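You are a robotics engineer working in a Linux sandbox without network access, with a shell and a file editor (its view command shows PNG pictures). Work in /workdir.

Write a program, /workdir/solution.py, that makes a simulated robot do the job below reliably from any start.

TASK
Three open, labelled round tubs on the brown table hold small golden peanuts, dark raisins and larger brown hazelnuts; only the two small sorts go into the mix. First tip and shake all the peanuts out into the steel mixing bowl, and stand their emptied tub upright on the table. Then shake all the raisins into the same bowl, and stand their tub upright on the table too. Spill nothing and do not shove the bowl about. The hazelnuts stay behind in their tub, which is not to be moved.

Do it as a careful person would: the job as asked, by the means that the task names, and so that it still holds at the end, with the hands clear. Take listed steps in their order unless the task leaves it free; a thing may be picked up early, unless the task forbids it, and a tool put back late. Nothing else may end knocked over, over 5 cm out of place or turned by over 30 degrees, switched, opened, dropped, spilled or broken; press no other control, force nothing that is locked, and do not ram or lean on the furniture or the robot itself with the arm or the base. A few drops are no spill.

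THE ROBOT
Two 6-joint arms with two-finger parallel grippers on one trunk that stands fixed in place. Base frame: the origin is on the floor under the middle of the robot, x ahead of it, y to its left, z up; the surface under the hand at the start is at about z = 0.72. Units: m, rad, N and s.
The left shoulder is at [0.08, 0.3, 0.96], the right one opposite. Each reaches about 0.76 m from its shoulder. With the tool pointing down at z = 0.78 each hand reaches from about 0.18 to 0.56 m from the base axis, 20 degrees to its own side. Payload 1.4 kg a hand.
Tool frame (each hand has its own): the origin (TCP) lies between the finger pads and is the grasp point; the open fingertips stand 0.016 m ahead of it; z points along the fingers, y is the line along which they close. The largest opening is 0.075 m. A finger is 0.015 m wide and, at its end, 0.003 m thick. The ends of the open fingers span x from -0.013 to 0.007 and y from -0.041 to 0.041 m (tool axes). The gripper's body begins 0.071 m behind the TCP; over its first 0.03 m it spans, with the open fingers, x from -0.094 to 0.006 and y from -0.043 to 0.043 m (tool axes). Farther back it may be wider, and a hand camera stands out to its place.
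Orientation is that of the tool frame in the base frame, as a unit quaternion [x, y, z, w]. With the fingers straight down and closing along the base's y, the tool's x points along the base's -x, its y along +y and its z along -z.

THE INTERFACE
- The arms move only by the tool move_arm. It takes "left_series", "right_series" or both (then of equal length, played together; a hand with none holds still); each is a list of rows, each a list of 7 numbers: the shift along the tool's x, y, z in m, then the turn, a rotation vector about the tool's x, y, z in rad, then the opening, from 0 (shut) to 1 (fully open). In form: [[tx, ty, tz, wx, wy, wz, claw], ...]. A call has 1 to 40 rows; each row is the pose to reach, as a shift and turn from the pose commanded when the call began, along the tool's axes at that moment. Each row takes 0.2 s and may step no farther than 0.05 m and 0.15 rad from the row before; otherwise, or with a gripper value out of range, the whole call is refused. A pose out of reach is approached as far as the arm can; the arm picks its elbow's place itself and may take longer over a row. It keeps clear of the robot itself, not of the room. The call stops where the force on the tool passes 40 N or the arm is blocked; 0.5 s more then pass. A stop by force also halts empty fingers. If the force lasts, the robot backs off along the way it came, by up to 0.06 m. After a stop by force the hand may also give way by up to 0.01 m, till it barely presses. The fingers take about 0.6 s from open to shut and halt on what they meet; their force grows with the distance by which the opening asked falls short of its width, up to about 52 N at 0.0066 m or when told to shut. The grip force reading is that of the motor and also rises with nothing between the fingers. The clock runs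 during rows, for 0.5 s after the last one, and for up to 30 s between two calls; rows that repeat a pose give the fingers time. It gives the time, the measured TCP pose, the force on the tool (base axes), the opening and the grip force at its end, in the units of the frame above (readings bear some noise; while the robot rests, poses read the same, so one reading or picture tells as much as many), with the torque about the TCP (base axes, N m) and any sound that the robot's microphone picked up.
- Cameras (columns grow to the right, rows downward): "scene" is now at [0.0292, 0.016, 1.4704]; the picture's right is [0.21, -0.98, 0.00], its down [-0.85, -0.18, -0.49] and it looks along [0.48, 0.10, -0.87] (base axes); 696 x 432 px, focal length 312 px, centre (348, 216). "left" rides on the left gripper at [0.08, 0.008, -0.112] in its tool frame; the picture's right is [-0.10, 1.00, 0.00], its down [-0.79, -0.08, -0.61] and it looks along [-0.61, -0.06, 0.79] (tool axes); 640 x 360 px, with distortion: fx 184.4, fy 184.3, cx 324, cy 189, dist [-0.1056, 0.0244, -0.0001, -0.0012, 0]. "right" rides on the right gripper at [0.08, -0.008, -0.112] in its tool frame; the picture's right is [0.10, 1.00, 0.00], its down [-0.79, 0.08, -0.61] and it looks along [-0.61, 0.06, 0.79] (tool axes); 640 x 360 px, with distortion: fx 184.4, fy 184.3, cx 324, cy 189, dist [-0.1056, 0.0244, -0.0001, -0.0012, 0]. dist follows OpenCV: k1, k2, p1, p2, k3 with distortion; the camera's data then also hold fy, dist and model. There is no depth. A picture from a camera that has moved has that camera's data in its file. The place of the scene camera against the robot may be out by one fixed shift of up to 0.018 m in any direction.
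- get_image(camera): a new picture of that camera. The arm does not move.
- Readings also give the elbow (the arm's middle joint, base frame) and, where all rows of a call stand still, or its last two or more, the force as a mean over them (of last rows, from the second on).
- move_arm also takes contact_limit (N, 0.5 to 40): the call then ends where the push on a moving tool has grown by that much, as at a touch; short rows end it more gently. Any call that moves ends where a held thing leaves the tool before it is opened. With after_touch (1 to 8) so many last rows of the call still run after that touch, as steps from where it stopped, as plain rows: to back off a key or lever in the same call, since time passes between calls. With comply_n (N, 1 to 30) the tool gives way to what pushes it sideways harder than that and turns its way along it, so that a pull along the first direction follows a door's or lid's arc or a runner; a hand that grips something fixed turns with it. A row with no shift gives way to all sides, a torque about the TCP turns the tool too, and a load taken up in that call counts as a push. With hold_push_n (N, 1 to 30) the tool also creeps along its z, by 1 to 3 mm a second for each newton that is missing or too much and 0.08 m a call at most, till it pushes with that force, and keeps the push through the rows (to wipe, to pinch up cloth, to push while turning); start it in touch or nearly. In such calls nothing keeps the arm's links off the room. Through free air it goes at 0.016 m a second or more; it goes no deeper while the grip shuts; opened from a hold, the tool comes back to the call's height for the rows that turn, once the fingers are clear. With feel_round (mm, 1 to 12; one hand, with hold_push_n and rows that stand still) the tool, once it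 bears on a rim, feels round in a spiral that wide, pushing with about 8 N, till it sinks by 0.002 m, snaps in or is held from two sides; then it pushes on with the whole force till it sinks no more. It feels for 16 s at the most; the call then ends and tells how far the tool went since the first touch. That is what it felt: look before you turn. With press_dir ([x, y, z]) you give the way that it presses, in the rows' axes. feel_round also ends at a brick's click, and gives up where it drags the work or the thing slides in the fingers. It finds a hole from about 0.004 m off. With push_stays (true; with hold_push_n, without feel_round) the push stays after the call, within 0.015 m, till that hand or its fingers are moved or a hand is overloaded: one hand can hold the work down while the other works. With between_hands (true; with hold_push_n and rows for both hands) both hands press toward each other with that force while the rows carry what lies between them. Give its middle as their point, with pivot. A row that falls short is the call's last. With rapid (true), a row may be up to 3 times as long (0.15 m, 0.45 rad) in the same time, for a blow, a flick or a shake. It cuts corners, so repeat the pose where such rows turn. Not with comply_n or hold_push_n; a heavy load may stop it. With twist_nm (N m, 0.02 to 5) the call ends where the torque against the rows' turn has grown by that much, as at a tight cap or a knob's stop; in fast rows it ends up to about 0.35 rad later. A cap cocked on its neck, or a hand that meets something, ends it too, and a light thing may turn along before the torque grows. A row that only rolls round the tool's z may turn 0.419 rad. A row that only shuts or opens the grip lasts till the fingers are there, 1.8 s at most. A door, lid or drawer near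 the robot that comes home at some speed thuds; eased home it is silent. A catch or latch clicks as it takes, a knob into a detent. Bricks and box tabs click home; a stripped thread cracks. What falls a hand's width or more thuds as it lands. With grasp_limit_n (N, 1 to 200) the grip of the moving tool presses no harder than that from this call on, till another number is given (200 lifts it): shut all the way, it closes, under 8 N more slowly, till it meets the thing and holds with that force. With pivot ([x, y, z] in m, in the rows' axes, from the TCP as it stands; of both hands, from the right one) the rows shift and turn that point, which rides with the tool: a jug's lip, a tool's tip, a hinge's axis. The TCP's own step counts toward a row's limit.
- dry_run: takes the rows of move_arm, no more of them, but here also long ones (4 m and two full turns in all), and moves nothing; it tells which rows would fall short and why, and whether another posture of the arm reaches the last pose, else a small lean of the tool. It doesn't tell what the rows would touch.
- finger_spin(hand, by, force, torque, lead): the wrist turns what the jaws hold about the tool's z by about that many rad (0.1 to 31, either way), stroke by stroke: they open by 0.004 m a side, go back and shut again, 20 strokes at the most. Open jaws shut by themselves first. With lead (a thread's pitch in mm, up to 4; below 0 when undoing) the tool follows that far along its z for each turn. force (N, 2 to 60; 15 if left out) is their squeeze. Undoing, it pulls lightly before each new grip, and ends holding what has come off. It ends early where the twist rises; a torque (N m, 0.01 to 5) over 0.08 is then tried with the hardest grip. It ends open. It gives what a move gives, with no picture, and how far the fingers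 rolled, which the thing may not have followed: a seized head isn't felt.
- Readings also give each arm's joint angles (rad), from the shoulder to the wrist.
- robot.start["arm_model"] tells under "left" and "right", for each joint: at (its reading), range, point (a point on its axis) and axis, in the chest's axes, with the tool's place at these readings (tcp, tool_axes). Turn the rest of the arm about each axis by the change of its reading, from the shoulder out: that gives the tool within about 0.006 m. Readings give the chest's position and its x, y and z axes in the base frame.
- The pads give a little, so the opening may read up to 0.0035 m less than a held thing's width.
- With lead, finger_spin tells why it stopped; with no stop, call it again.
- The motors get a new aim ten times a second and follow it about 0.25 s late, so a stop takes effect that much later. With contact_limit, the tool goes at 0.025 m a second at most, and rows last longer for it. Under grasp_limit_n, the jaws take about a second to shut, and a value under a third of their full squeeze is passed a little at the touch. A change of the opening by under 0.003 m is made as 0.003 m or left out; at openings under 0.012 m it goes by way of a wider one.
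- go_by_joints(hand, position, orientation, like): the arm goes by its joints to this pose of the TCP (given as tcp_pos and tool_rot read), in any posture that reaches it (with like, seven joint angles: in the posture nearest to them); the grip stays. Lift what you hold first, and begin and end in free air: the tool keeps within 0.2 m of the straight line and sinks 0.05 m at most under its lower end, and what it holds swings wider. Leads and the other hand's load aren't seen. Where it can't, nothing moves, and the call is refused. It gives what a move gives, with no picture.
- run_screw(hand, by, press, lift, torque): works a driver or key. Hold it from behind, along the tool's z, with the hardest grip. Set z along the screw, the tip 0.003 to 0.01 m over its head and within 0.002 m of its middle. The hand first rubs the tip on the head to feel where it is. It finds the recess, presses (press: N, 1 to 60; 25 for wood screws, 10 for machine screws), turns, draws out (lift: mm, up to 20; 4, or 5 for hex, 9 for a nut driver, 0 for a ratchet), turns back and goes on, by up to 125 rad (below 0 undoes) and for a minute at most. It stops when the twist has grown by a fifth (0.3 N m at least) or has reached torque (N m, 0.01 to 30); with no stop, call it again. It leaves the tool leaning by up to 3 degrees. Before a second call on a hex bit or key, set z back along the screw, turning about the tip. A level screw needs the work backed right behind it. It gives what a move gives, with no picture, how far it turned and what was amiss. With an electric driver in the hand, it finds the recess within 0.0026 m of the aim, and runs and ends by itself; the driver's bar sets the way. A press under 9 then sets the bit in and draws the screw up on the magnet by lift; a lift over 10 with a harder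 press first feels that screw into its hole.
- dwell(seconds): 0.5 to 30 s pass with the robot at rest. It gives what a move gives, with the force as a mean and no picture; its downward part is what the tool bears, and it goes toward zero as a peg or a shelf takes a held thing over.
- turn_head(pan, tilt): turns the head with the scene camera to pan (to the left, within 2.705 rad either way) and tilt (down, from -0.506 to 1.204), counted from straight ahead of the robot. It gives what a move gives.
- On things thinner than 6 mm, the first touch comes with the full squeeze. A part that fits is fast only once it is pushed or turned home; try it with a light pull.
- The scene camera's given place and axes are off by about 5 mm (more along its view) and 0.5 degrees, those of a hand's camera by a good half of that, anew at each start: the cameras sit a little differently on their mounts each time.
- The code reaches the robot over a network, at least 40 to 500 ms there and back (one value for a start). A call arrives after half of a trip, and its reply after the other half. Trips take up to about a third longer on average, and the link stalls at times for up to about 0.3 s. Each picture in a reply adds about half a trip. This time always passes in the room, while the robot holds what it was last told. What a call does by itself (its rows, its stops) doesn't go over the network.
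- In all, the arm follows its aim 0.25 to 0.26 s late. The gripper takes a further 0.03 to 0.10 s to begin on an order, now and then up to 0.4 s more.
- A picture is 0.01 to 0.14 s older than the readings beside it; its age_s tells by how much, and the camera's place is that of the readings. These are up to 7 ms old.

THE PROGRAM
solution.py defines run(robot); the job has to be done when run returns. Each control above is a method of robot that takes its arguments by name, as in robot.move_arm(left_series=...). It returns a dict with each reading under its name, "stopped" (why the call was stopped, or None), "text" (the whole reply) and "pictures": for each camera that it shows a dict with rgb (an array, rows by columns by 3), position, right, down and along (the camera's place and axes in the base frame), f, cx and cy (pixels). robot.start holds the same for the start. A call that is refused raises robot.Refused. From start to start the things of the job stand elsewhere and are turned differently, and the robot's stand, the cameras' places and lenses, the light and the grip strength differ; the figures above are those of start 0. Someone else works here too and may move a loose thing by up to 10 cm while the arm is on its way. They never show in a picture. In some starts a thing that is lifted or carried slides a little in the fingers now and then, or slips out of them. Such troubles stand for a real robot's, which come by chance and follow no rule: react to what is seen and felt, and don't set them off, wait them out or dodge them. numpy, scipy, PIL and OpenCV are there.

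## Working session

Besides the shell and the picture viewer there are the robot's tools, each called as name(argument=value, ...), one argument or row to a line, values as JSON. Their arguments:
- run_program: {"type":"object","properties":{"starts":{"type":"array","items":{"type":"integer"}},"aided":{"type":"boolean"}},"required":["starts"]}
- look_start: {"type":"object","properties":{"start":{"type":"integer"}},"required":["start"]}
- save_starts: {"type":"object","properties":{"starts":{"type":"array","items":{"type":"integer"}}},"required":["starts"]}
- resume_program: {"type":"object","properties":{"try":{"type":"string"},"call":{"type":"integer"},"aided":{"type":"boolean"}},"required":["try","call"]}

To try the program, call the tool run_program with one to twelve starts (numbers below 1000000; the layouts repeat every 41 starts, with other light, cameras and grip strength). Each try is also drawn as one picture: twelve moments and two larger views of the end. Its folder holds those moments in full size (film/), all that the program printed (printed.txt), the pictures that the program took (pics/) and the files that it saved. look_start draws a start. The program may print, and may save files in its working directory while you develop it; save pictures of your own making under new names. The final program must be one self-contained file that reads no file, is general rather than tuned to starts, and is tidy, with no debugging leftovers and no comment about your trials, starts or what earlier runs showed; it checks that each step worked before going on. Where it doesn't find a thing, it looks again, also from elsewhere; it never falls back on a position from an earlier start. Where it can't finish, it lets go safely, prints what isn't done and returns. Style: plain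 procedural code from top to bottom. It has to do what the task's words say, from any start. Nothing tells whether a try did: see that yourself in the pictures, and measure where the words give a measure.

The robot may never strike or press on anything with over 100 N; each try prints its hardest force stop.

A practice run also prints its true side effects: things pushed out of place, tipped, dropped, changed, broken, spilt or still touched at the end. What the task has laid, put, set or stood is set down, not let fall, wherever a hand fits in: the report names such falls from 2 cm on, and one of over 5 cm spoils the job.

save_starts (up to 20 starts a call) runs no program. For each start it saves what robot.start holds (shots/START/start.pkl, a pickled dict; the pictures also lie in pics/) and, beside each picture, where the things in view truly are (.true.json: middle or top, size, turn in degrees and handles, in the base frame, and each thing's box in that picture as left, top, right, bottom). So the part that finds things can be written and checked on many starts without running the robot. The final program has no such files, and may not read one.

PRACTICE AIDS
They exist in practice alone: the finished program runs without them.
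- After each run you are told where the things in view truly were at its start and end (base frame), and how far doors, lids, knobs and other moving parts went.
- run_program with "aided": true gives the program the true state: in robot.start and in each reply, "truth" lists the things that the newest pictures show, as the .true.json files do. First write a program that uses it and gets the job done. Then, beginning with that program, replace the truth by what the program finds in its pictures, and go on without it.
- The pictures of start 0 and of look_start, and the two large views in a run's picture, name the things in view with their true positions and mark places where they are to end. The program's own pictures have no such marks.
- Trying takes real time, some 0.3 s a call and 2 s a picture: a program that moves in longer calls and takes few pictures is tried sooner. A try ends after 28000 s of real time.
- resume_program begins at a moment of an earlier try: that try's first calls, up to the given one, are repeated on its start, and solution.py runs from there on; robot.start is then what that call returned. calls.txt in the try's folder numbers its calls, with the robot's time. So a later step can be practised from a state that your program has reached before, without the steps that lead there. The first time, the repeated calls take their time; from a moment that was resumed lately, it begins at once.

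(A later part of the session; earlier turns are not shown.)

```bash
cd /workdir && ls dev runs && cat dev/p_head.py && cat dev/p_plan.py
```

```text
dev:
build.py
cands.pkl
e1.py
e2.py
e3.py
e4.py
e5.py
e6.py
e7.py
exp.py
kin.py
kin0.py
lib.py
m0.png
m1.png
m2.png
mont.py
nm.pkl
ov.py
p_dbg.py
p_do.py
p_head.py
p_plan.py
p_plan_old.py
p_see.py
rv.py
sc.py
sc2.py
show.py
t_a.py
t_bowl.py
t_cal.py
t_depth.py
t_fit.py
t_lag.py
t_lim.py
t_nb.py
t_nm.py
t_nm2.py
t_nm3.py
t_plan.py
t_plan2.py
t_prop.py
t_prop2.py
t_reach.py
t_reach2.py
t_sc.py
t_sc2.py
t_sc3.py
t_sc4.py
t_x.py
t_z.py
z.png

runs:
003_start11
004_start11
005_start14
006_start0
006_start14
007_start41
007_start44
007_start45
007_start46
007_start49
007_start53
007_start55
007_start57
007_start60
007_start63
007_start65
007_start67
008_start14
008_start2
008_start3
008_start8
009_start0
009_start1
009_start12
009_start16
009_start19
009_start22
009_start24
009_start26
009_start4
009_start5
010_start1
010_start12
010_start16
010_start24
010_start26
010_start4
011_start0
011_start12
011_start14
011_start24
011_start26
011_start8
012_start26
013_start24
014_start24
014_start8
015_start24
"""Pour the peanuts, then the raisins, into the steel bowl and stand both tubs upright again.

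A tub is wider than the jaws, so it is pinched by its wall. A pose is a pair (position, rotation
matrix) in the base frame; a path is the same pair with one leading axis.
"""
import re

import cv2
import numpy as np
from scipy.optimize import linear_sum_assignment
from scipy.spatial.transform import Rotation

DEG = np.pi / 180
UP = np.array([0.0, 0.0, 1.0])
SIDE = {"left": 1, "right": -1}

TABLE_Z = 0.72
TUB_R, TUB_FOOT_R, TUB_H = 0.053, 0.046, 0.088
BOWL_R, BOWL_FOOT_R, BOWL_H = 0.099, 0.041, 0.1
TUB_Z, BOWL_Z = TABLE_Z + TUB_H, TABLE_Z + BOWL_H
TAPER = np.arctan2(TUB_R - TUB_FOOT_R, TUB_H)

# ---------------------------------------------------------------- geometry


def turn(axis, angle):
    """Rotation matrices about the x, y or z axis (0, 1, 2) for an array of angles."""
    angle = np.asarray(angle, float)
    i, j = (axis + 1) % 3, (axis + 2) % 3
    R = np.zeros(angle.shape + (3, 3))
    R[..., axis, axis] = 1
    R[..., i, i] = R[..., j, j] = np.cos(angle)
    R[..., j, i] = np.sin(angle)
    R[..., i, j] = -np.sin(angle)
    return R


def rot(vector):
    vector = np.asarray(vector, float)
    return Rotation.from_rotvec(vector.reshape(-1, 3)).as_matrix().reshape(vector.shape + (3,))


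def rotvec(R):
    return Rotation.from_matrix(R.reshape(-1, 3, 3)).as_rotvec().reshape(R.shape[:-1])


def apply(R, v):
    return (R @ np.asarray(v, float)[..., None])[..., 0]


def inverse(R):
    return np.swapaxes(R, -1, -2)


def unit(v):
    return v / np.maximum(np.linalg.norm(v, axis=-1, keepdims=True), 1e-9)


def ring(radius, z, count):
    a = np.arange(count) * 2 * np.pi / count
    return np.stack([radius * np.cos(a), radius * np.sin(a), np.full(count, z)], -1)


def at_height(xy, z):
    xy = np.asarray(xy, float)
    return np.concatenate([xy[..., :2], np.full(xy.shape[:-1] + (1,), z)], -1)


def between(a, b, count):
    """The straight path from pose a to pose b, both included."""
    s = np.linspace(0, 1, count)[:, None]
    return a[0] + s * (b[0] - a[0]), a[1] @ rot(s * rotvec(a[1].T @ b[1]))


def through(poses, count):
    parts = [between(a, b, count) for a, b in zip(poses, poses[1:])]
    return np.concatenate([p for p, _ in parts]), np.concatenate([R for _, R in parts])


def apart(a, b):
    """The distance and the angle between two poses."""
    return np.linalg.norm(b[0] - a[0]), np.linalg.norm(rotvec(a[1].T @ b[1]))


def in_steps(poses, step, swing):
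    """The way from the first pose through the others, in steps of at most step (m) and swing (rad)."""
    steps = []
    for a, b in zip(poses, poses[1:]):
        distance, angle = apart(a, b)
        steps += list(zip(*between(a, b, int(max(distance / step, angle / swing)) + 2)))[1:]
    return steps


def raised(pose, by):
    return pose[0] + UP * by, pose[1]


# ---------------------------------------------------------------- the arms and what is in their way

UPPER_ARM, FOREARM, FOREARM_BEND = 0.264, np.hypot(0.245, 0.06), np.arctan2(0.06, 0.245)
# Beyond this span from shoulder to wrist the elbow is nearly straight, and the readings can't be trusted.
FULL_SPAN = 0.506
JOINT_LOW = np.array([-1.7, -1.5, 0.0, -1.53, -1.48, -2.05])
JOINT_HIGH = np.array([1.7, 2.0, 3.0, 1.53, 1.48, 2.05])
# Balls that cover the hand, in the tool frame: x, y, z, radius. The first six are the fingers.
HAND_BALLS = np.array([
    [-0.003, 0.028, 0.005, 0.012], [-0.003, -0.028, 0.005, 0.012],
    [-0.012, 0.034, -0.028, 0.02], [-0.012, -0.034, -0.028, 0.02],
    [-0.015, 0.042, -0.058, 0.024], [-0.015, -0.042, -0.058, 0.024],
    [-0.06, 0.03, -0.066, 0.03], [-0.06, -0.03, -0.066, 0.03], [-0.025, 0, -0.085, 0.032],
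    [-0.044, 0, -0.12, 0.034], [-0.044, 0, -0.166, 0.04],
    [0.035, 0, -0.125, 0.014], [0.084, 0, -0.119, 0.023]])
ARM_RADII = np.array([0.045, 0.045, 0.045, 0.045])
TUB_POINTS = np.concatenate([ring(TUB_R, 0, 12), ring((TUB_R + TUB_FOOT_R) / 2, -TUB_H / 2, 12),
                             ring(TUB_FOOT_R, -TUB_H, 12)])
CARRY_Z = BOWL_Z + 0.05


def shoulder(hand):
    return np.array([0.06, 0.3 * SIDE[hand], 0.96])


def park_pose(hand):
    s = SIDE[hand]
    return np.array([0.28, 0.45 * s, 1.07]), turn(2, s * 34 * DEG) @ turn(1, 130 * DEG)


def posture(hand, p, R):
    """Inverse kinematics: joint angles, room left in the joints (rad), and points along the arm."""
    x, z = R[..., 0], R[..., 2]
    wrist = p - 0.1663 * z - 0.044 * x
    d = wrist - shoulder(hand)
    yaw = np.arctan2(d[..., 1], d[..., 0])
    out = np.stack([np.cos(yaw), np.sin(yaw), 0 * yaw], -1)
    pitch = np.arctan2(-z[..., 2], (z * out).sum(-1))
    swing = np.arcsin(np.clip(np.cross(out, z)[..., 2], -1, 1))
    back = np.sin(pitch)[..., None] * out + np.cos(pitch)[..., None] * UP
    roll = np.arctan2((x * np.cross(back, z)).sum(-1), -(x * back).sum(-1))
    r = np.hypot(d[..., 0], d[..., 1]) - 0.02 - 0.074 * np.cos(pitch)
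    h = d[..., 2] + 0.074 * np.sin(pitch)
    span = np.hypot(r, h)
    rise = np.arccos(np.clip((UPPER_ARM**2 + span**2 - FOREARM**2) / (2 * UPPER_ARM * span), -1, 1))
    bend = np.arccos(np.clip((span**2 - UPPER_ARM**2 - FOREARM**2) / (2 * UPPER_ARM * FOREARM), -1, 1))
    lean = np.pi / 2 - np.arctan2(h, r) - rise
    elbow = bend + FOREARM_BEND
    q = np.stack([yaw, lean, elbow, pitch - lean - elbow + np.pi / 2, swing, roll], -1)
    room = np.minimum(np.minimum(q - JOINT_LOW, JOINT_HIGH - q).min(-1), 7 * (FULL_SPAN - span))
    root = shoulder(hand) + 0.02 * out
    knuckle = root + r[..., None] * out + h[..., None] * UP
    crook = root + UPPER_ARM * (np.sin(lean)[..., None] * out + np.cos(lean)[..., None] * UP)
    points = np.stack([wrist + 0.07 * back, knuckle, 0.7 * knuckle + 0.3 * crook,
                       0.4 * knuckle + 0.6 * crook], -2)
    return q, room, points


def along_arm(hand, pose):
    """The direction from the shoulder to the wrist, and by how much the arm may still stretch."""
    arm = posture(hand, *pose)[2][1] - shoulder(hand)
    arm -= 0.02 * unit(arm * [1, 1, 0])
    return unit(arm), FULL_SPAN - np.linalg.norm(arm)


def within_reach(hand, pose):
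    along, spare = along_arm(hand, pose)
    return pose[0] + along * min(spare, 0), pose[1]


def arm_balls(hand, p, R):
    """Joint angles, joint room, and the centres and radii of balls that cover hand and forearm."""
    q, room, points = posture(hand, p, R)
    centres = p[..., None, :] + HAND_BALLS[:, :3] @ inverse(R)
    return q, room, np.concatenate([centres, points], -2), np.concatenate([HAND_BALLS[:, 3], ARM_RADII])


def tub_points(p, R, hold):
    """Points on a held tub. hold is the pose of the middle of its rim in the tool frame."""
    return p[..., None, :] + (hold[0] + TUB_POINTS @ hold[1].T) @ inverse(R)


def obstacles(world, but=None):
    """The bowl and the tubs as upright cylinders: x, y, radius, top."""
    return np.array([[*xy, BOWL_R, BOWL_Z] if name == "bowl" else [*xy, TUB_R + 0.002, TUB_Z]
                     for name, xy in world.items() if name != but])


def clearance(hand, points, radii, things):
    """Least distance from balls to the cylinders, the robot's deck and the parked other hand."""
    best = np.full(points.shape[:-1], 1.0)
    for x, y, radius, top in things:
        aside = np.hypot(points[..., 0] - x, points[..., 1] - y) - radius
        above = points[..., 2] - top
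        best = np.minimum(best, np.hypot(np.maximum(aside, 0), np.maximum(above, 0))
                          + np.minimum(np.maximum(aside, above), 0))
    deck = np.abs(points - [0, 0, 0.85]) - [0.155, 0.435, 0.02]
    best = np.minimum(best, np.linalg.norm(np.maximum(deck, 0), axis=-1) + np.minimum(deck.max(-1), 0))
    for centre, radius in (([0.06, 0.3, 0.92], 0.06), ([0.06, -0.3, 0.92], 0.06),
                           ([0.21, -0.4 * SIDE[hand], 1.13], 0.14)):
        best = np.minimum(best, np.linalg.norm(points - centre, axis=-1) - radius)
    return (best - radii).min(-1)


def strain(room, clear):
    """Cost of passing near a joint's end or near an obstacle; infinite where it is too near."""
    cost = 3 * np.exp(-np.maximum(room, 0) / 0.06) + 4 * np.exp(-np.maximum(clear, 0) / 0.012)
    return np.where((room > 0) & (clear > 0), cost + 500 * np.maximum(0.009 - clear, 0), np.inf)


def path_strain(hand, path, things, hold=None):
    """The worst strain along paths (last leading axis), with a tub in the hand or without."""
    q, room, centres, radii = arm_balls(hand, *path)
    clear = np.minimum(clearance(hand, centres, radii, things),
                       (centres[..., 2] - radii).min(-1) - TABLE_Z - 0.002)
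    if hold is not None:
        clear = np.minimum(clear, clearance(hand, tub_points(*path, hold), -0.004, things))
    smooth = np.abs(np.diff(q, axis=-2)).max(axis=(-1, -2), initial=0) < 0.8
    return np.where(smooth, strain(room.min(-1), clear.min(-1)), np.inf)


# ---------------------------------------------------------------- planning

PINCH_DEPTH = 0.028
POUR_SLANTS, CARRY_SLANTS = np.array([44, 49, 54]) * DEG, np.array([0, 18, 32]) * DEG
TIPS = np.array([0, 8, 16, 24, 30, 36, 42, 48]) * DEG
REGRASP_COST = 5.0


def pinch(side, slant, tip=0.0):
    """Tool pose in the frame of a tub's rim, for a pinch of the wall at y = side * TUB_R.

    slant leans the fingers along the wall, toward +x. tip leans them across it, toward the middle,
    which reaches farther: the upper finger hooks the rim, and the tub tilts while the fingers close.
    """
    ahead = 0.5 * (PINCH_DEPTH * np.tan(slant) + 0.007 / np.cos(slant) - 0.016 * np.sin(slant)) - 0.007
    across = side * (TUB_R - 0.0035 - 0.003 * np.sin(slant) + 0.02 * np.sin(tip) ** 2)
    depth = PINCH_DEPTH + 0.02 * (1 - np.cos(tip))
    return np.stack(np.broadcast_arrays(ahead, across, -depth), -1), turn(0, -side * (TAPER + tip)) @ turn(1, np.pi - slant)


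def flip(pose):
    """The tub's pose in the tool frame from the tool's pose in the tub's frame, or the other way."""
    return -pose[1].T @ pose[0], pose[1].T


def on_tub(xy, heading, grip):
    """Tool pose for a pinch of a standing tub whose rim frame is turned by heading."""
    F = turn(2, heading)
    return at_height(xy, TUB_Z) + apply(F, grip[0]), F @ grip[1]


def approach(pose):
    """The poses to look from and to hover at before the fingers go down over the wall."""
    p, R = pose
    flat = R[..., 2] * [1, 1, 0]
    nod = np.cross(UP, unit(flat)) * np.minimum(0.45 * np.arccos(-R[..., 2, 2]), 22 * DEG)[..., None]
    look = p + UP * 0.108 - unit(flat) * (0.02 + 0.12 * (flat * flat).sum(-1, keepdims=True))
    return (look, rot(nod) @ R), (p + UP * 0.066 - 0.006 * flat, rot(0.4 * nod) @ R)


def approach_strain(hand, pose, things):
    look, hover = approach(pose)
    path = np.stack([look[0], hover[0], pose[0]], -2), np.stack([look[1], hover[1], pose[1]], -3)
    return path_strain(hand, path, things)


def pour_poses(frames, hold, bowl):
    """Tool poses that keep a tub's lowest lip just short of the bowl's middle, low over its rim."""
    axis = frames[..., 2]
    toward = unit(axis * [1, 1, 0] + 0.1 * axis[..., -1:, :] * [1, 1, 0] * np.maximum(axis[..., 2:], 0))
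    cos, sin = axis[..., 2:], np.linalg.norm(axis[..., :2], axis=-1, keepdims=True)
    lip = at_height(bowl, BOWL_Z + 0.028) - 0.012 * toward + UP * (TUB_H + 0.02) * np.maximum(cos, 0)
    R = frames @ hold[1].T
    return lip - TUB_R * (cos * toward - sin * UP) - apply(R, hold[0]), R, lip


def pour_strain(hand, frames, hold, world, name):
    p, R, lip = pour_poses(frames, hold, world["bowl"])
    cost = path_strain(hand, (p, R), obstacles(world, name), hold)
    _, _, centres, radii = arm_balls(hand, p, R)
    offset = centres - lip[..., None, :]
    offset[..., 2] = np.maximum(offset[..., 2], 0)
    stream = (np.linalg.norm(offset, axis=-1) - radii).min(-1)
    pinch_low = frames[..., 2, 1] * np.sign(flip(hold)[0][1]) < 0.1
    flowing = frames[..., 2, 2] < np.cos(65 * DEG)
    return np.where((flowing & ((stream < 0.04) | pinch_low)).any(-1), np.inf, cost)


def plan_pours(hand, hold, world, name, start=None):
    """Ways to pour, best first: the cost, and the tub's frames from upright, or from start, to mouth down."""
    way, lip, tilt = np.meshgrid(np.arange(0, 360, 10) * DEG, np.arange(-80, 81, 16) * DEG,
                                 np.arange(108, 133, 6) * DEG, indexing="ij")
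    ends = (turn(2, way) @ turn(1, tilt) @ turn(2, -lip)).reshape(-1, 3, 3)
    shortfall = ((132 * DEG - tilt.ravel()) / (12 * DEG)) ** 2
    end_cost = pour_strain(hand, ends[:, None], hold, world, name) + shortfall
    order = [i for i in np.argsort(end_cost)[:24 if start is None else 300] if np.isfinite(end_cost[i])]
    if not order:
        return []
    reach = world["bowl"] - shoulder(hand)[:2]
    upright = turn(2, np.arctan2(reach[1], reach[0]) + np.arange(-60, 61, 15) * DEG)
    starts = upright[:, None] if start is None else start[None, None]
    spin = rotvec(ends[order] @ inverse(starts))
    frames = rot(spin[:, :, None] * np.linspace(0, 1, 14)[:, None]) @ starts[:, :, None]
    cost = (pour_strain(hand, frames, hold, world, name) + shortfall[order]
            + 0.3 * np.linalg.norm(spin, axis=-1) - 0.6)
    cost[frames[..., 2, 2].argmin(-1) < 12] = np.inf
    pours = [(cost[i, j], rot(spin[i, j] * np.linspace(0, 1, 61)[:, None]) @ starts[i, 0])
             for i, j in enumerate(cost.argmin(1)) if np.isfinite(cost[i, j])]
    return sorted(pours, key=lambda pour: pour[0])


def plan_carry(hand, low, high, hold, things):
    """Cost and poses of the way from a tub on the table (tool pose low) up and across to tool pose high."""
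    home = unit((shoulder(hand) - low[0]) * [1, 1, 0])
    foot = tub_points(*low, hold)[:, 2].min()
    first = max(TABLE_Z + 0.035 - foot, 0.01)
    best = np.inf, None
    for shift in (0.0, 0.025, 0.05, 0.08, -0.03, -0.06):
        for early in (0.0, 0.4):
            poses = [(low[0] + UP * first + home * shift * early, low[1]),
                     (low[0] + UP * max(CARRY_Z - foot, first) + home * shift, low[1]), high]
            cost = path_strain(hand, through(poses, 8), things, hold) + 3 * abs(shift) + 0.02 * early
            if cost < best[0]:
                best = cost, poses
    return best


def plan_carry_and_pour(hand, low, hold, world, name, pours):
    """The best of pours, counting the way there from tool pose low: cost, frames and the poses of that way."""
    best = np.inf, None, None
    for cost, frames in pours:
        p, R, _ = pour_poses(frames, hold, world["bowl"])
        carry_cost, poses = plan_carry(hand, low, (p[0], R[0]), hold, obstacles(world, name))
        if cost + 0.5 * carry_cost < best[0]:
            best = cost + 0.5 * carry_cost, frames, poses
    return best


def pour_table(world, name):
    """For each hand, side of the tub and slant of the fingers: the ways to pour."""
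    return [(hand, side, slant, plan_pours(hand, flip(pinch(side, slant)), world, name) if slant in POUR_SLANTS else [])
            for hand in SIDE for side in (1, -1) for slant in (*POUR_SLANTS, *CARRY_SLANTS)]


def plan_pick(table, world, name):
    """The best pinch of a tub: one that allows a pour, else one to bring it nearer. None if there is none."""
    things = obstacles(world, name)
    headings = np.arange(0, 360, 4) * DEG
    options = []
    for hand, side, slant, pours in table:
        poses = on_tub(world[name], headings[:, None] + 0 * TIPS, pinch(side, slant, TIPS))
        own = approach_strain(hand, poses, things) + (TIPS / (35 * DEG)) ** 2
        for i, j in zip(*np.unravel_index(np.argsort(own, axis=None)[:3], own.shape)):
            options.append((own[i, j] + (pours[0][0] if pours else REGRASP_COST), own[i, j], pours,
                            {"hand": hand, "side": side, "slant": slant, "heading": headings[i], "tip": TIPS[j]}))
    best = None
    for least, own, pours, pick in sorted(options, key=lambda option: option[0])[:30]:
        if least >= (best["cost"] if best else np.inf):
            break
        hold = flip(pinch(pick["side"], pick["slant"]))
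        rest, _, _ = plan_carry_and_pour(pick["hand"], pick_pose(pick, world[name]), hold, world, name, pours[:2])
        pick["cost"] = own + min(rest, REGRASP_COST)
        if not best or pick["cost"] < best["cost"]:
            best = pick
    return best


def plan_far_pick(table, world, name, shortfalls):
    """Like plan_pick, but if need be for a pinch that falls short of the wall by one of shortfalls."""
    for short in (0, *shortfalls):
        pick = plan_pick(table, {**world, name: world[name] - [short, 0]}, name)
        if pick:
            return pick
    return None


def pick_pose(pick, xy, z=TUB_Z):
    p, R = on_tub(xy, pick["heading"], pinch(pick["side"], pick["slant"], pick["tip"]))
    return within_reach(pick["hand"], (p + UP * (z - TUB_Z), R))


def plan_place(hand, high, hold, world, name, spots, next_name):
    """Where to stand a held tub: the place, and the tool's poses from high down to it. None if nowhere.

    spots holds x, y and a cost for each bare place. The tub called next_name has to stay easy to take.
    """
    things = obstacles(world, name)
    gaps = (np.linalg.norm(spots[:, None, :2] - things[:, :2], axis=-1) - things[:, 2] - TUB_R).min(1)
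    spots, gaps = spots[gaps > 0.02], gaps[gaps > 0.02]
    if not len(spots):
        return None
    reach = spots[:, :2] - shoulder(hand)[:2]
    headings = np.arctan2(reach[:, 1], reach[:, 0])[:, None] + np.arange(-96, 97, 12) * DEG
    p, R = on_tub(spots[:, None, :2], headings, flip(hold))
    cost = approach_strain(hand, (p, R), things) + 0.1 * np.linalg.norm(rotvec(R @ high[1].T), axis=-1)
    cost += (spots[:, 2] + 2 * np.exp(-(gaps - 0.02) / 0.015)
             + 1.5 * np.linalg.norm(spots[:, :2] - world[name], axis=-1))[:, None]
    table = pour_table({**world, name: np.array([9.0, 9.0])}, next_name) if next_name else None
    lies_low = tub_points(*high, hold)[:, 2].min() < BOWL_Z - 0.04
    best, tried = None, []
    for i in np.argsort(cost.min(1)):
        j = cost[i].argmin()
        if len(tried) == (16 if next_name == name else 8) or not np.isfinite(cost[i, j]):
            break
        if any(np.linalg.norm(spots[i, :2] - other) < 0.05 for other in tried):
            continue
        tried.append(spots[i, :2])
        low = p[i, j], R[i, j]
        carry_cost, poses = plan_carry(hand, low, high, hold, things)
        if lies_low and np.linalg.norm(spots[i, :2] - world[name]) < 0.15:
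            # A short way is better made just over the table, where a tub that slips has not far to fall.
            near = raised(low, 0.035)
            slide_cost = path_strain(hand, between(high, near, 8), things, hold) - 2
            if slide_cost < carry_cost:
                carry_cost, poses = slide_cost, [near]
        total = cost[i, j] + 0.5 * carry_cost
        if next_name and np.isfinite(total):
            pick = plan_pick(table, {**world, name: spots[i, :2]}, next_name)
            total += pick["cost"] if pick else 20
        if total < (best["cost"] if best else np.inf):
            best = {"cost": total, "xy": spots[i, :2], "heading": headings[i, j], "poses": poses[1::-1]}
    return best
```

```bash
cd /workdir && cat dev/p_do.py
```

```text
# ---------------------------------------------------------------- moving

FULL_GAP, PINCH_GAP = 0.075, 0.064


class Hitch(Exception):
    """A step has not worked."""


def pose_of(bot, hand):
    reading = bot["reading"]
    return np.array(reading[hand + "_tcp_pos"]), Rotation.from_quat(reading[hand + "_tool_rot"]).as_matrix()


def holds_wall(bot, hand):
    return bot["gap"][hand] == 0 and 0.0015 < bot["reading"][hand + "_finger_gap"] < 0.02


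def play(bot, hand, poses, gaps):
    """Send one row for each pose, and return the number of the row at which the call ended.

    The rows count from the tool as it is read, not as it was commanded, which takes up its sag.
    """
    p0, R0 = pose_of(bot, hand)
    rows = np.array([[*R0.T @ (p - p0), *rotvec(R0.T @ R), gap / FULL_GAP] for (p, R), gap in zip(poses, gaps)])
    bot["reading"] = bot["robot"].move_arm(**{hand + "_series": rows.tolist()})
    note(bot, "move", hand=hand, goal=poses[-1])  #DBG
    remarks = [str(value) for key, value in bot["reading"].items() if key == "stopped" or "out of reach" in key]
    row = re.search(r"row (\d+)", " ".join(remarks))
    return int(row[1]) if row else len(rows)


def glide(bot, hand, poses, step=0.02, swing=0.08):
    """Go straight from pose to pose, passing over what is out of reach."""
    ahead = in_steps([pose_of(bot, hand), *poses], step, swing)
    while ahead:
        lead = in_steps([pose_of(bot, hand), ahead[0]], 0.048, 0.12)[:-1]
        rows = (lead + ahead)[:40]
        ahead = ahead[max(play(bot, hand, rows, [bot["gap"][hand]] * len(rows)) - len(lead), 1):]
        stop = bot["reading"]["stopped"]
        if bot["gap"][hand] == 0 and not holds_wall(bot, hand):
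            raise Hitch("the tub is not in the fingers")
        if stop and "left the tool" not in stop:
            raise Hitch(stop)


def reach(bot, hand, poses, step, within):
    """Glide, and ask again for the last pose where the soft joints have missed it."""
    glide(bot, hand, poses, step)
    for _ in range(3):
        now = pose_of(bot, hand)
        miss = poses[-1][0] - now[0]
        q, _, points = posture(hand, *now)
        if q[2] < 0.85:
            # A small correction along an arm that is nearly stretched would throw the hand up or down.
            along = unit(points[1] - shoulder(hand))
            miss -= along * (miss @ along)
        if np.linalg.norm(miss) > within:
            glide(bot, hand, [(now[0] + miss, poses[-1][1])], 0.01)
    if apart(pose_of(bot, hand), poses[-1])[0] > within + 0.012:
        raise Hitch("the arm does not get where it is sent")


def swing_to(bot, hand, pose):
    """Go by the joints to a pose high over the table."""
    try:
        bot["reading"] = bot["robot"].go_by_joints(hand=hand, position=pose[0].tolist(),
                                                   orientation=Rotation.from_matrix(pose[1]).as_quat().tolist())
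        note(bot, "joints", hand=hand, goal=pose)  #DBG
    except bot["robot"].Refused:
        print("REFUSED joints")  #DBG
        glide(bot, hand, [pose], 0.03, 0.12)
    if bot["reading"]["stopped"]:
        raise Hitch(bot["reading"]["stopped"])


def set_gap(bot, hand, gap):
    """Open or shut the fingers slowly, so that they don't fling the tub."""
    bot["gap"][hand] = gap
    for _ in range(4):
        now = bot["reading"][hand + "_finger_gap"]
        gaps = np.linspace(min(now, FULL_GAP), gap, max(int(abs(gap - now) / 0.0032), 1) + 1)[1:]
        gaps = [*gaps, gap]
        play(bot, hand, [pose_of(bot, hand)] * len(gaps), gaps)
        if not bot["reading"]["stopped"]:
            break


def park(bot, hand):
    """Lift the empty hand clear of the table and take it out of the scene camera's view."""
    if bot["gap"][hand] == 0:
        set_gap(bot, hand, PINCH_GAP)
    p, R = pose_of(bot, hand)
    if np.linalg.norm(p - park_pose(hand)[0]) < 0.05:
        return
    if p[2] < 0.95:
        inward = unit((shoulder(hand) - p) * [1, 1, 0]) * (np.linalg.norm(shoulder(hand) - p) > 0.55)
        way = [approach((p, R))[1]] if p[2] < BOWL_Z + 0.02 else []
        glide(bot, hand, [*way, (at_height(p + 0.04 * inward, 0.97), R)], 0.03)
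    swing_to(bot, hand, park_pose(hand))


# ---------------------------------------------------------------- looking

TUBS = ("peanuts", "raisins", "hazelnuts")
VIEWS = (("scene", 0.0, 0.95), ("scene", 0.35, 0.8), ("scene", -0.35, 1.1), ("left", 0, 0), ("right", 0, 0))


def snap(bot, camera):
    """A picture, and the part of it that the hand which carries the camera fills."""
    reply = bot["robot"].get_image(camera=camera)
    note(bot, bot.get("tag"), reply=reply, camera=camera)  #DBG
    picture = reply["pictures"][camera]
    if camera == "scene":
        return {**picture, "position": picture["position"] + at_height(bot["shift"], 0)}, None
    return picture, hand_mask(picture, pose_of(bot, camera), bot["reading"][camera + "_finger_gap"])


def survey(bot):
    """Park the hands and find the bowl and the tubs, from more views if need be. Returns the names found."""
    for hand in SIDE:
        park(bot, hand)
    found = {}
    bot["tag"] = "survey"  #DBG
    for camera, pan, tilt in VIEWS:
        if camera == "scene":
            bot["reading"] = bot["robot"].turn_head(pan=pan, tilt=tilt)
        else:
            swing_to(bot, camera, (np.array([0.34, 0.2 * SIDE[camera], 0.99]), turn(1, 160 * DEG)))
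        picture, hidden = snap(bot, camera)
        if camera != "scene":
            park(bot, camera)
        elif not pan:
            bot["overview"] = picture
        for name, xy in find_things(picture, TUBS, bot["world"], bot["poured"], hidden).items():
            if name not in found and all(np.linalg.norm(xy - other) > 0.09 for other in found.values()):
                found[name] = xy
        if len(found) == 1 + len(TUBS):
            break
    print("  survey", camera, pan, {k[:3]: v.round(2).tolist() for k, v in found.items()}) if pan or len(found) < 4 else 0  #DBG
    bot["world"].update(found)
    return set(found)


def watch(bot, but):
    """Follow what has been moved, as far as the scene camera sees past the arm. Returns the names moved."""
    world = bot["world"]
    bot["tag"] = "watch"  #DBG
    found = find_things(snap(bot, "scene")[0], [name for name in TUBS if name in world and name != but],
                        world, bot["poured"])
    moved = {name: xy for name, xy in found.items() if 0.025 < np.linalg.norm(xy - world[name]) < 0.15}
    print("  MOVED", {k: (v - world[k]).round(3).tolist() for k, v in moved.items()}) if moved else 0  #DBG
    world.update(moved)
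    return set(moved)


def correct_scene(bot, error):
    """Take up the scene camera's error of place, as a hand camera has measured it from near."""
    bot["shift"] = bot["shift"] + error
    bot["world"].update({name: xy + error for name, xy in bot["world"].items()})
    bot["overview"]["position"] = bot["overview"]["position"] + at_height(error, 0)


def see_tub(bot, hand, guess, doubt, least):
    """The middle of the rim of a standing tub near guess, seen by the hand's camera."""
    picture, hidden = snap(bot, hand)
    centre, axis, score = fit(picture, edge_maps(picture, 5, hidden), "tub", guess, UP, doubt, 3 * DEG)
    bot["log"][-1].update(guess=(guess, UP), seen=(centre, axis, score))  #DBG
    if score < least:
        raise Hitch("the tub is not where it was seen")
    return centre


def see_hold(bot, hand):
    """Measure anew how the tub lies in the fingers. Returns the picture and its edge maps."""
    picture, hidden = snap(bot, hand)
    maps = edge_maps(picture, 5, hidden)
    p, R = pose_of(bot, hand)
    in_tool = {**picture, "position": R.T @ (picture["position"] - p),
               **{way: R.T @ picture[way] for way in ("right", "down", "along")}}
    centre, frame = bot["hold"]
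    side = np.sign(centre[1])
    # The wall runs through the jaws, so the tub is free only to slide along them and turn between them.
    guess = np.array([centre[0], side * (TUB_R - 0.004), centre[2]]), unit(frame[:, 2] * [1, 0, 1] + [0, side * TAPER, 0])
    centre, z, score = fit(in_tool, maps, "tub", *guess, np.array([0.008, 0.003, 0.008]), np.array([2, 7]) * DEG)
    bot["log"][-1].update(guess=(p + R @ guess[0], R @ guess[1]), seen=(p + R @ centre, R @ z, score))  #DBG
    x = unit(np.cross([0, 1, 0], z))
    bot["hold"] = centre, np.stack([x, np.cross(z, x), z], -1)
    return picture, maps


def hold_is_poor(bot, hand):
    """Whether the fingers have only the brim. The more of the curved wall they have, the wider they stand."""
    return 3 * bot["reading"][hand + "_finger_gap"] - flip(bot["hold"])[0][2] < 0.023


# ---------------------------------------------------------------- the steps of the job


def go_and_look(bot, name):
    """Bring a hand near a tub and measure its place. Returns the pinch to make and the middle of its rim."""
    world = bot["world"]
    table = pour_table(world, name)
    aim = world[name]
    pick = plan_pick(table, world, name)
    if not pick:
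        aim = aim - [0.03, 0]
        pick = plan_pick(table, {**world, name: aim}, name)
    if not pick:
        raise Hitch("no hand reaches the tub")
    hand = pick["hand"]
    look, _ = approach(pick_pose(pick, aim))
    swing_to(bot, hand, (look[0] + UP * 0.08 + 0.03 * unit(shoulder(hand) - look[0]), look[1]))
    bot["gap"][hand] = PINCH_GAP
    glide(bot, hand, [look])
    if watch(bot, name):
        raise Hitch("something has been moved")
    bot["tag"] = "look"  #DBG
    centre = see_tub(bot, hand, at_height(world[name], TUB_Z), 0.018, 0.42)
    error = centre[:2] - world[name]
    if np.linalg.norm(error) > 0.025:
        # Either the tub has been moved or the scene camera is off. A second survey tells which.
        before = world[name]
        if name in survey(bot) and np.linalg.norm(world[name] - before) < 0.012:
            correct_scene(bot, error)
        print("  error", error.round(3), "now", (world[name] - centre[:2]).round(3), "shift", bot["shift"].round(3))  #DBG
        raise Hitch("the tub is not where it was seen")
    correct_scene(bot, error)
    pick = plan_pick([row for row in table if row[:3] == (hand, pick["side"], pick["slant"])], world, name)
    if not pick:
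        raise Hitch("the hand does not reach the tub")
    print(name, hand, pick["side"], *(f"{k} {pick[k] / DEG:.0f}" for k in ("slant", "tip", "heading")), f"{pick['cost']:.1f}")  #DBG
    return pick, centre


def take(bot, name):
    """Pinch a tub's wall and lift it off the table. Returns the hand."""
    pick, centre = go_and_look(bot, name)
    hand = pick["hand"]
    reach(bot, hand, approach(pick_pose(pick, centre, centre[2])), 0.015, 0.003)
    bot["tag"] = "hover"  #DBG
    centre = see_tub(bot, hand, centre, 0.006, 0.26)
    reach(bot, hand, [pick_pose(pick, centre, centre[2])], 0.015, 0.003)
    bot["tag"] = "in"; see_tub(bot, hand, centre, 0.006, 0)  #DBG
    p, R = pose_of(bot, hand)
    bot["taken"] = name, (p, R)
    bot["hold"] = flip(pinch(pick["side"], pick["slant"]))
    set_gap(bot, hand, 0.0)
    bot["tag"] = "shut"; snap(bot, hand)  #DBG
    if not holds_wall(bot, hand):
        raise Hitch("the fingers have missed the tub's wall")
    reach(bot, hand, [(p + UP * 0.025 + 0.01 * unit(shoulder(hand) - p), R)], 0.008, 0.01)
    bot["tag"] = "lift"  #DBG
    see_hold(bot, hand)
    if hold_is_poor(bot, hand):
        raise Hitch("the fingers hold only the brim")
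    return hand


def carry_to_bowl(bot, hand, name):
    """Bring the tub upright over the bowl. Returns the frames of the pour, or None if this hold allows none."""
    for _ in range(3):
        pours = plan_pours(hand, bot["hold"], bot["world"], name)
        _, frames, poses = plan_carry_and_pour(hand, pose_of(bot, hand), bot["hold"], bot["world"], name, pours)
        if poses is None:
            break
        reach(bot, hand, poses[:2], 0.015, 0.008)
        glide(bot, hand, poses[2:])
        if "bowl" not in watch(bot, name):
            return frames
    return None


def pour(bot, hand, name, frames):
    """Tip the tub and shake it out over the bowl, then bring it upright. False if the pour was not begun."""
    world = bot["world"]
    trail = list(zip(*pour_poses(frames, bot["hold"], world["bowl"])[:2]))[:np.argmax(frames[:, 2, 2] < np.cos(48 * DEG))]
    try:
        glide(bot, hand, trail[::2] + trail[-1:])
        bot["tag"] = "half"  #DBG
        picture, maps = see_hold(bot, hand)
        bowl, _, score = fit(picture, maps, "bowl", at_height(world["bowl"], BOWL_Z), UP,
                             np.array([0.02, 0.02, 0.006]), 3 * DEG)
        bot["log"][-1].update(bowl=(bowl, score, world["bowl"]))  #DBG
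        if score > 0.38:
            world["bowl"] = bowl[:2]
        elif score < 0.3 or np.linalg.norm(bowl[:2] - world["bowl"]) > 0.03:
            print("  bowl not seen", score)  #DBG
            return False
        pours = plan_pours(hand, bot["hold"], world, name, pose_of(bot, hand)[1] @ bot["hold"][1])
        if not pours or hold_is_poor(bot, hand):
            print("  no pour from half", len(pours))  #DBG
            return False
        frames = pours[0][1][::2]
        p, R, _ = pour_poses(frames, bot["hold"], world["bowl"])
        trail += list(zip(p, R))
        bot["poured"].add(name)
        shake = np.where(np.arange(len(p)) % 2, -0.03, 0.012) * (frames[:, 2, 2] < np.cos(95 * DEG))
        glide(bot, hand, list(zip(p + shake[:, None] * frames[:, :, 2], R)), 0.048)
        bot["tag"] = "tipped"; snap(bot, hand)  #DBG
        glide(bot, hand, trail[-1:])
        p, R = pose_of(bot, hand)
        glide(bot, hand, [(p + by * frames[-1, :, 2], R) for by in [-0.032, 0.012] * 7 + [-0.015]], 0.048)
        bot["tag"] = "shaken"; snap(bot, hand)  #DBG
        return True
    finally:
        now = np.argmin([apart(pose_of(bot, hand), pose)[1] for pose in trail])
        glide(bot, hand, [raised(pose, 0.012) for pose in trail[max(now - 3, 0)::-3] + trail[:1]], 0.03, 0.12)


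def lower_and_release(bot, hand, pose):
    """Lower the tub till the table stops it, which should be at pose, then open and draw the hand away."""
    p, R = pose
    glide(bot, hand, [raised(pose, 0.02)], 0.008)
    stalls = 0
    for _ in range(10):
        before = pose_of(bot, hand)[0][2]
        glide(bot, hand, [(at_height(p, before - 0.008), R)], 0.004)
        now = pose_of(bot, hand)[0][2]
        bot["tag"] = "lower"; snap(bot, hand)  #DBG
        stalls = stalls + 1 if before - now < 0.003 else 0
        if stalls >= (1 if now < p[2] + 0.004 else 2) or now < p[2] - 0.025:
            break
    if now > p[2] + 0.03:
        raise Hitch("the tub does not come down to the table")
    set_gap(bot, hand, PINCH_GAP)
    bot["tag"] = "open"; snap(bot, hand)  #DBG
    look, hover = approach(pose)
    glide(bot, hand, [hover, look], 0.015)
    bot["tag"] = "left"; snap(bot, hand)  #DBG


def put_down(bot, hand, name, next_name):
    """Stand the held tub on a bare part of the table. Returns whether it was seen to be empty."""
    world = bot["world"]
    bot["tag"] = "back"  #DBG
    see_hold(bot, hand)
    p, R = pose_of(bot, hand)
    foot = tub_points(p, R, bot["hold"])[:, 2].min()
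    high = (p, R) if foot > BOWL_Z else (p + UP * (CARRY_Z - foot) + 0.04 * unit(shoulder(hand) - p), R)
    place = plan_place(hand, high, bot["hold"], world, name, bare_spots(bot["overview"], world, name), next_name)
    if not place:
        raise Hitch("there is no free place for the tub")
    print("  place", place["xy"].round(2), f"{place['cost']:.1f}")  #DBG
    glide(bot, hand, [high, place["poses"][0]])
    glide(bot, hand, [raised(place["poses"][1], 0.005)])
    bot["tag"] = "down"  #DBG
    picture, _ = see_hold(bot, hand)
    lower_and_release(bot, hand, on_tub(place["xy"], place["heading"], flip(bot["hold"])))
    world[name] = place["xy"]
    return True


def put_back(bot, hand):
    """After a hitch, stand a tub that is still held where it was taken up."""
    name, (p, R) = bot["taken"]
    home = unit((shoulder(hand) - p) * [1, 1, 0])
    # A tub that tilted in the pinch has swung its foot outward; the hand makes up for that where it has room.
    for nearer in np.linspace(0.07 * abs(R[2, 1]), 0, 5):
        if clearance(hand, *arm_balls(hand, p + nearer * home, R)[2:], obstacles(bot["world"], name)) > 0.012:
            break
    now = pose_of(bot, hand)
    if np.linalg.norm((now[0] - p)[:2]) > 0.04:
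        height = max(now[0][2], CARRY_Z + TUB_H)
        glide(bot, hand, [(at_height(now[0], height), now[1]), (at_height(p + 0.05 * home, height), R)])
    lower_and_release(bot, hand, (p + nearer * home, R))


def empty_tub(bot, name, next_name):
    """One go at a tub: find it, take it, pour it out and stand it down. Returns whether it is empty."""
    missing = {"bowl", name} - survey(bot)
    if missing:
        raise Hitch("not found: " + ", ".join(sorted(missing)))
    hand = take(bot, name)
    frames = carry_to_bowl(bot, hand, name)
    poured = frames is not None and pour(bot, hand, name, frames)
    return put_down(bot, hand, name, next_name if poured else name) and poured


def let_go(bot):
    """Stand down what a hand still holds, and take the hands away from the table."""
    for hand in SIDE:
        for _ in range(2):
            try:
                if holds_wall(bot, hand):
                    put_back(bot, hand)
                park(bot, hand)
                break
            except (Hitch, bot["robot"].Refused) as why:
                print(f"The {hand} hand could not be cleared at once: {why}")


def run(robot):
    bot = {"robot": robot, "reading": robot.start, "gap": {hand: FULL_GAP for hand in SIDE},
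           "world": {}, "poured": set(), "shift": np.zeros(2)}
    bot["log"] = []  #DBG
    ATEXIT.append(bot)  #DBG
    left = ["peanuts", "raisins"]
    for _ in range(10):
        try:
            if left and empty_tub(bot, left[0], left[1] if left[1:] else None):
                left.pop(0)
            if not left:
                for name in sorted({"bowl", *TUBS} - survey(bot)):
                    print(f"Not seen standing at the end: {name}")
                return
        except (Hitch, robot.Refused) as why:
            print(f"Starting over: {why}")
            let_go(bot)
    let_go(bot)
    print("Not done:", ", ".join(f"emptying the tub of {name}" for name in left) or "the last look over the table")
```

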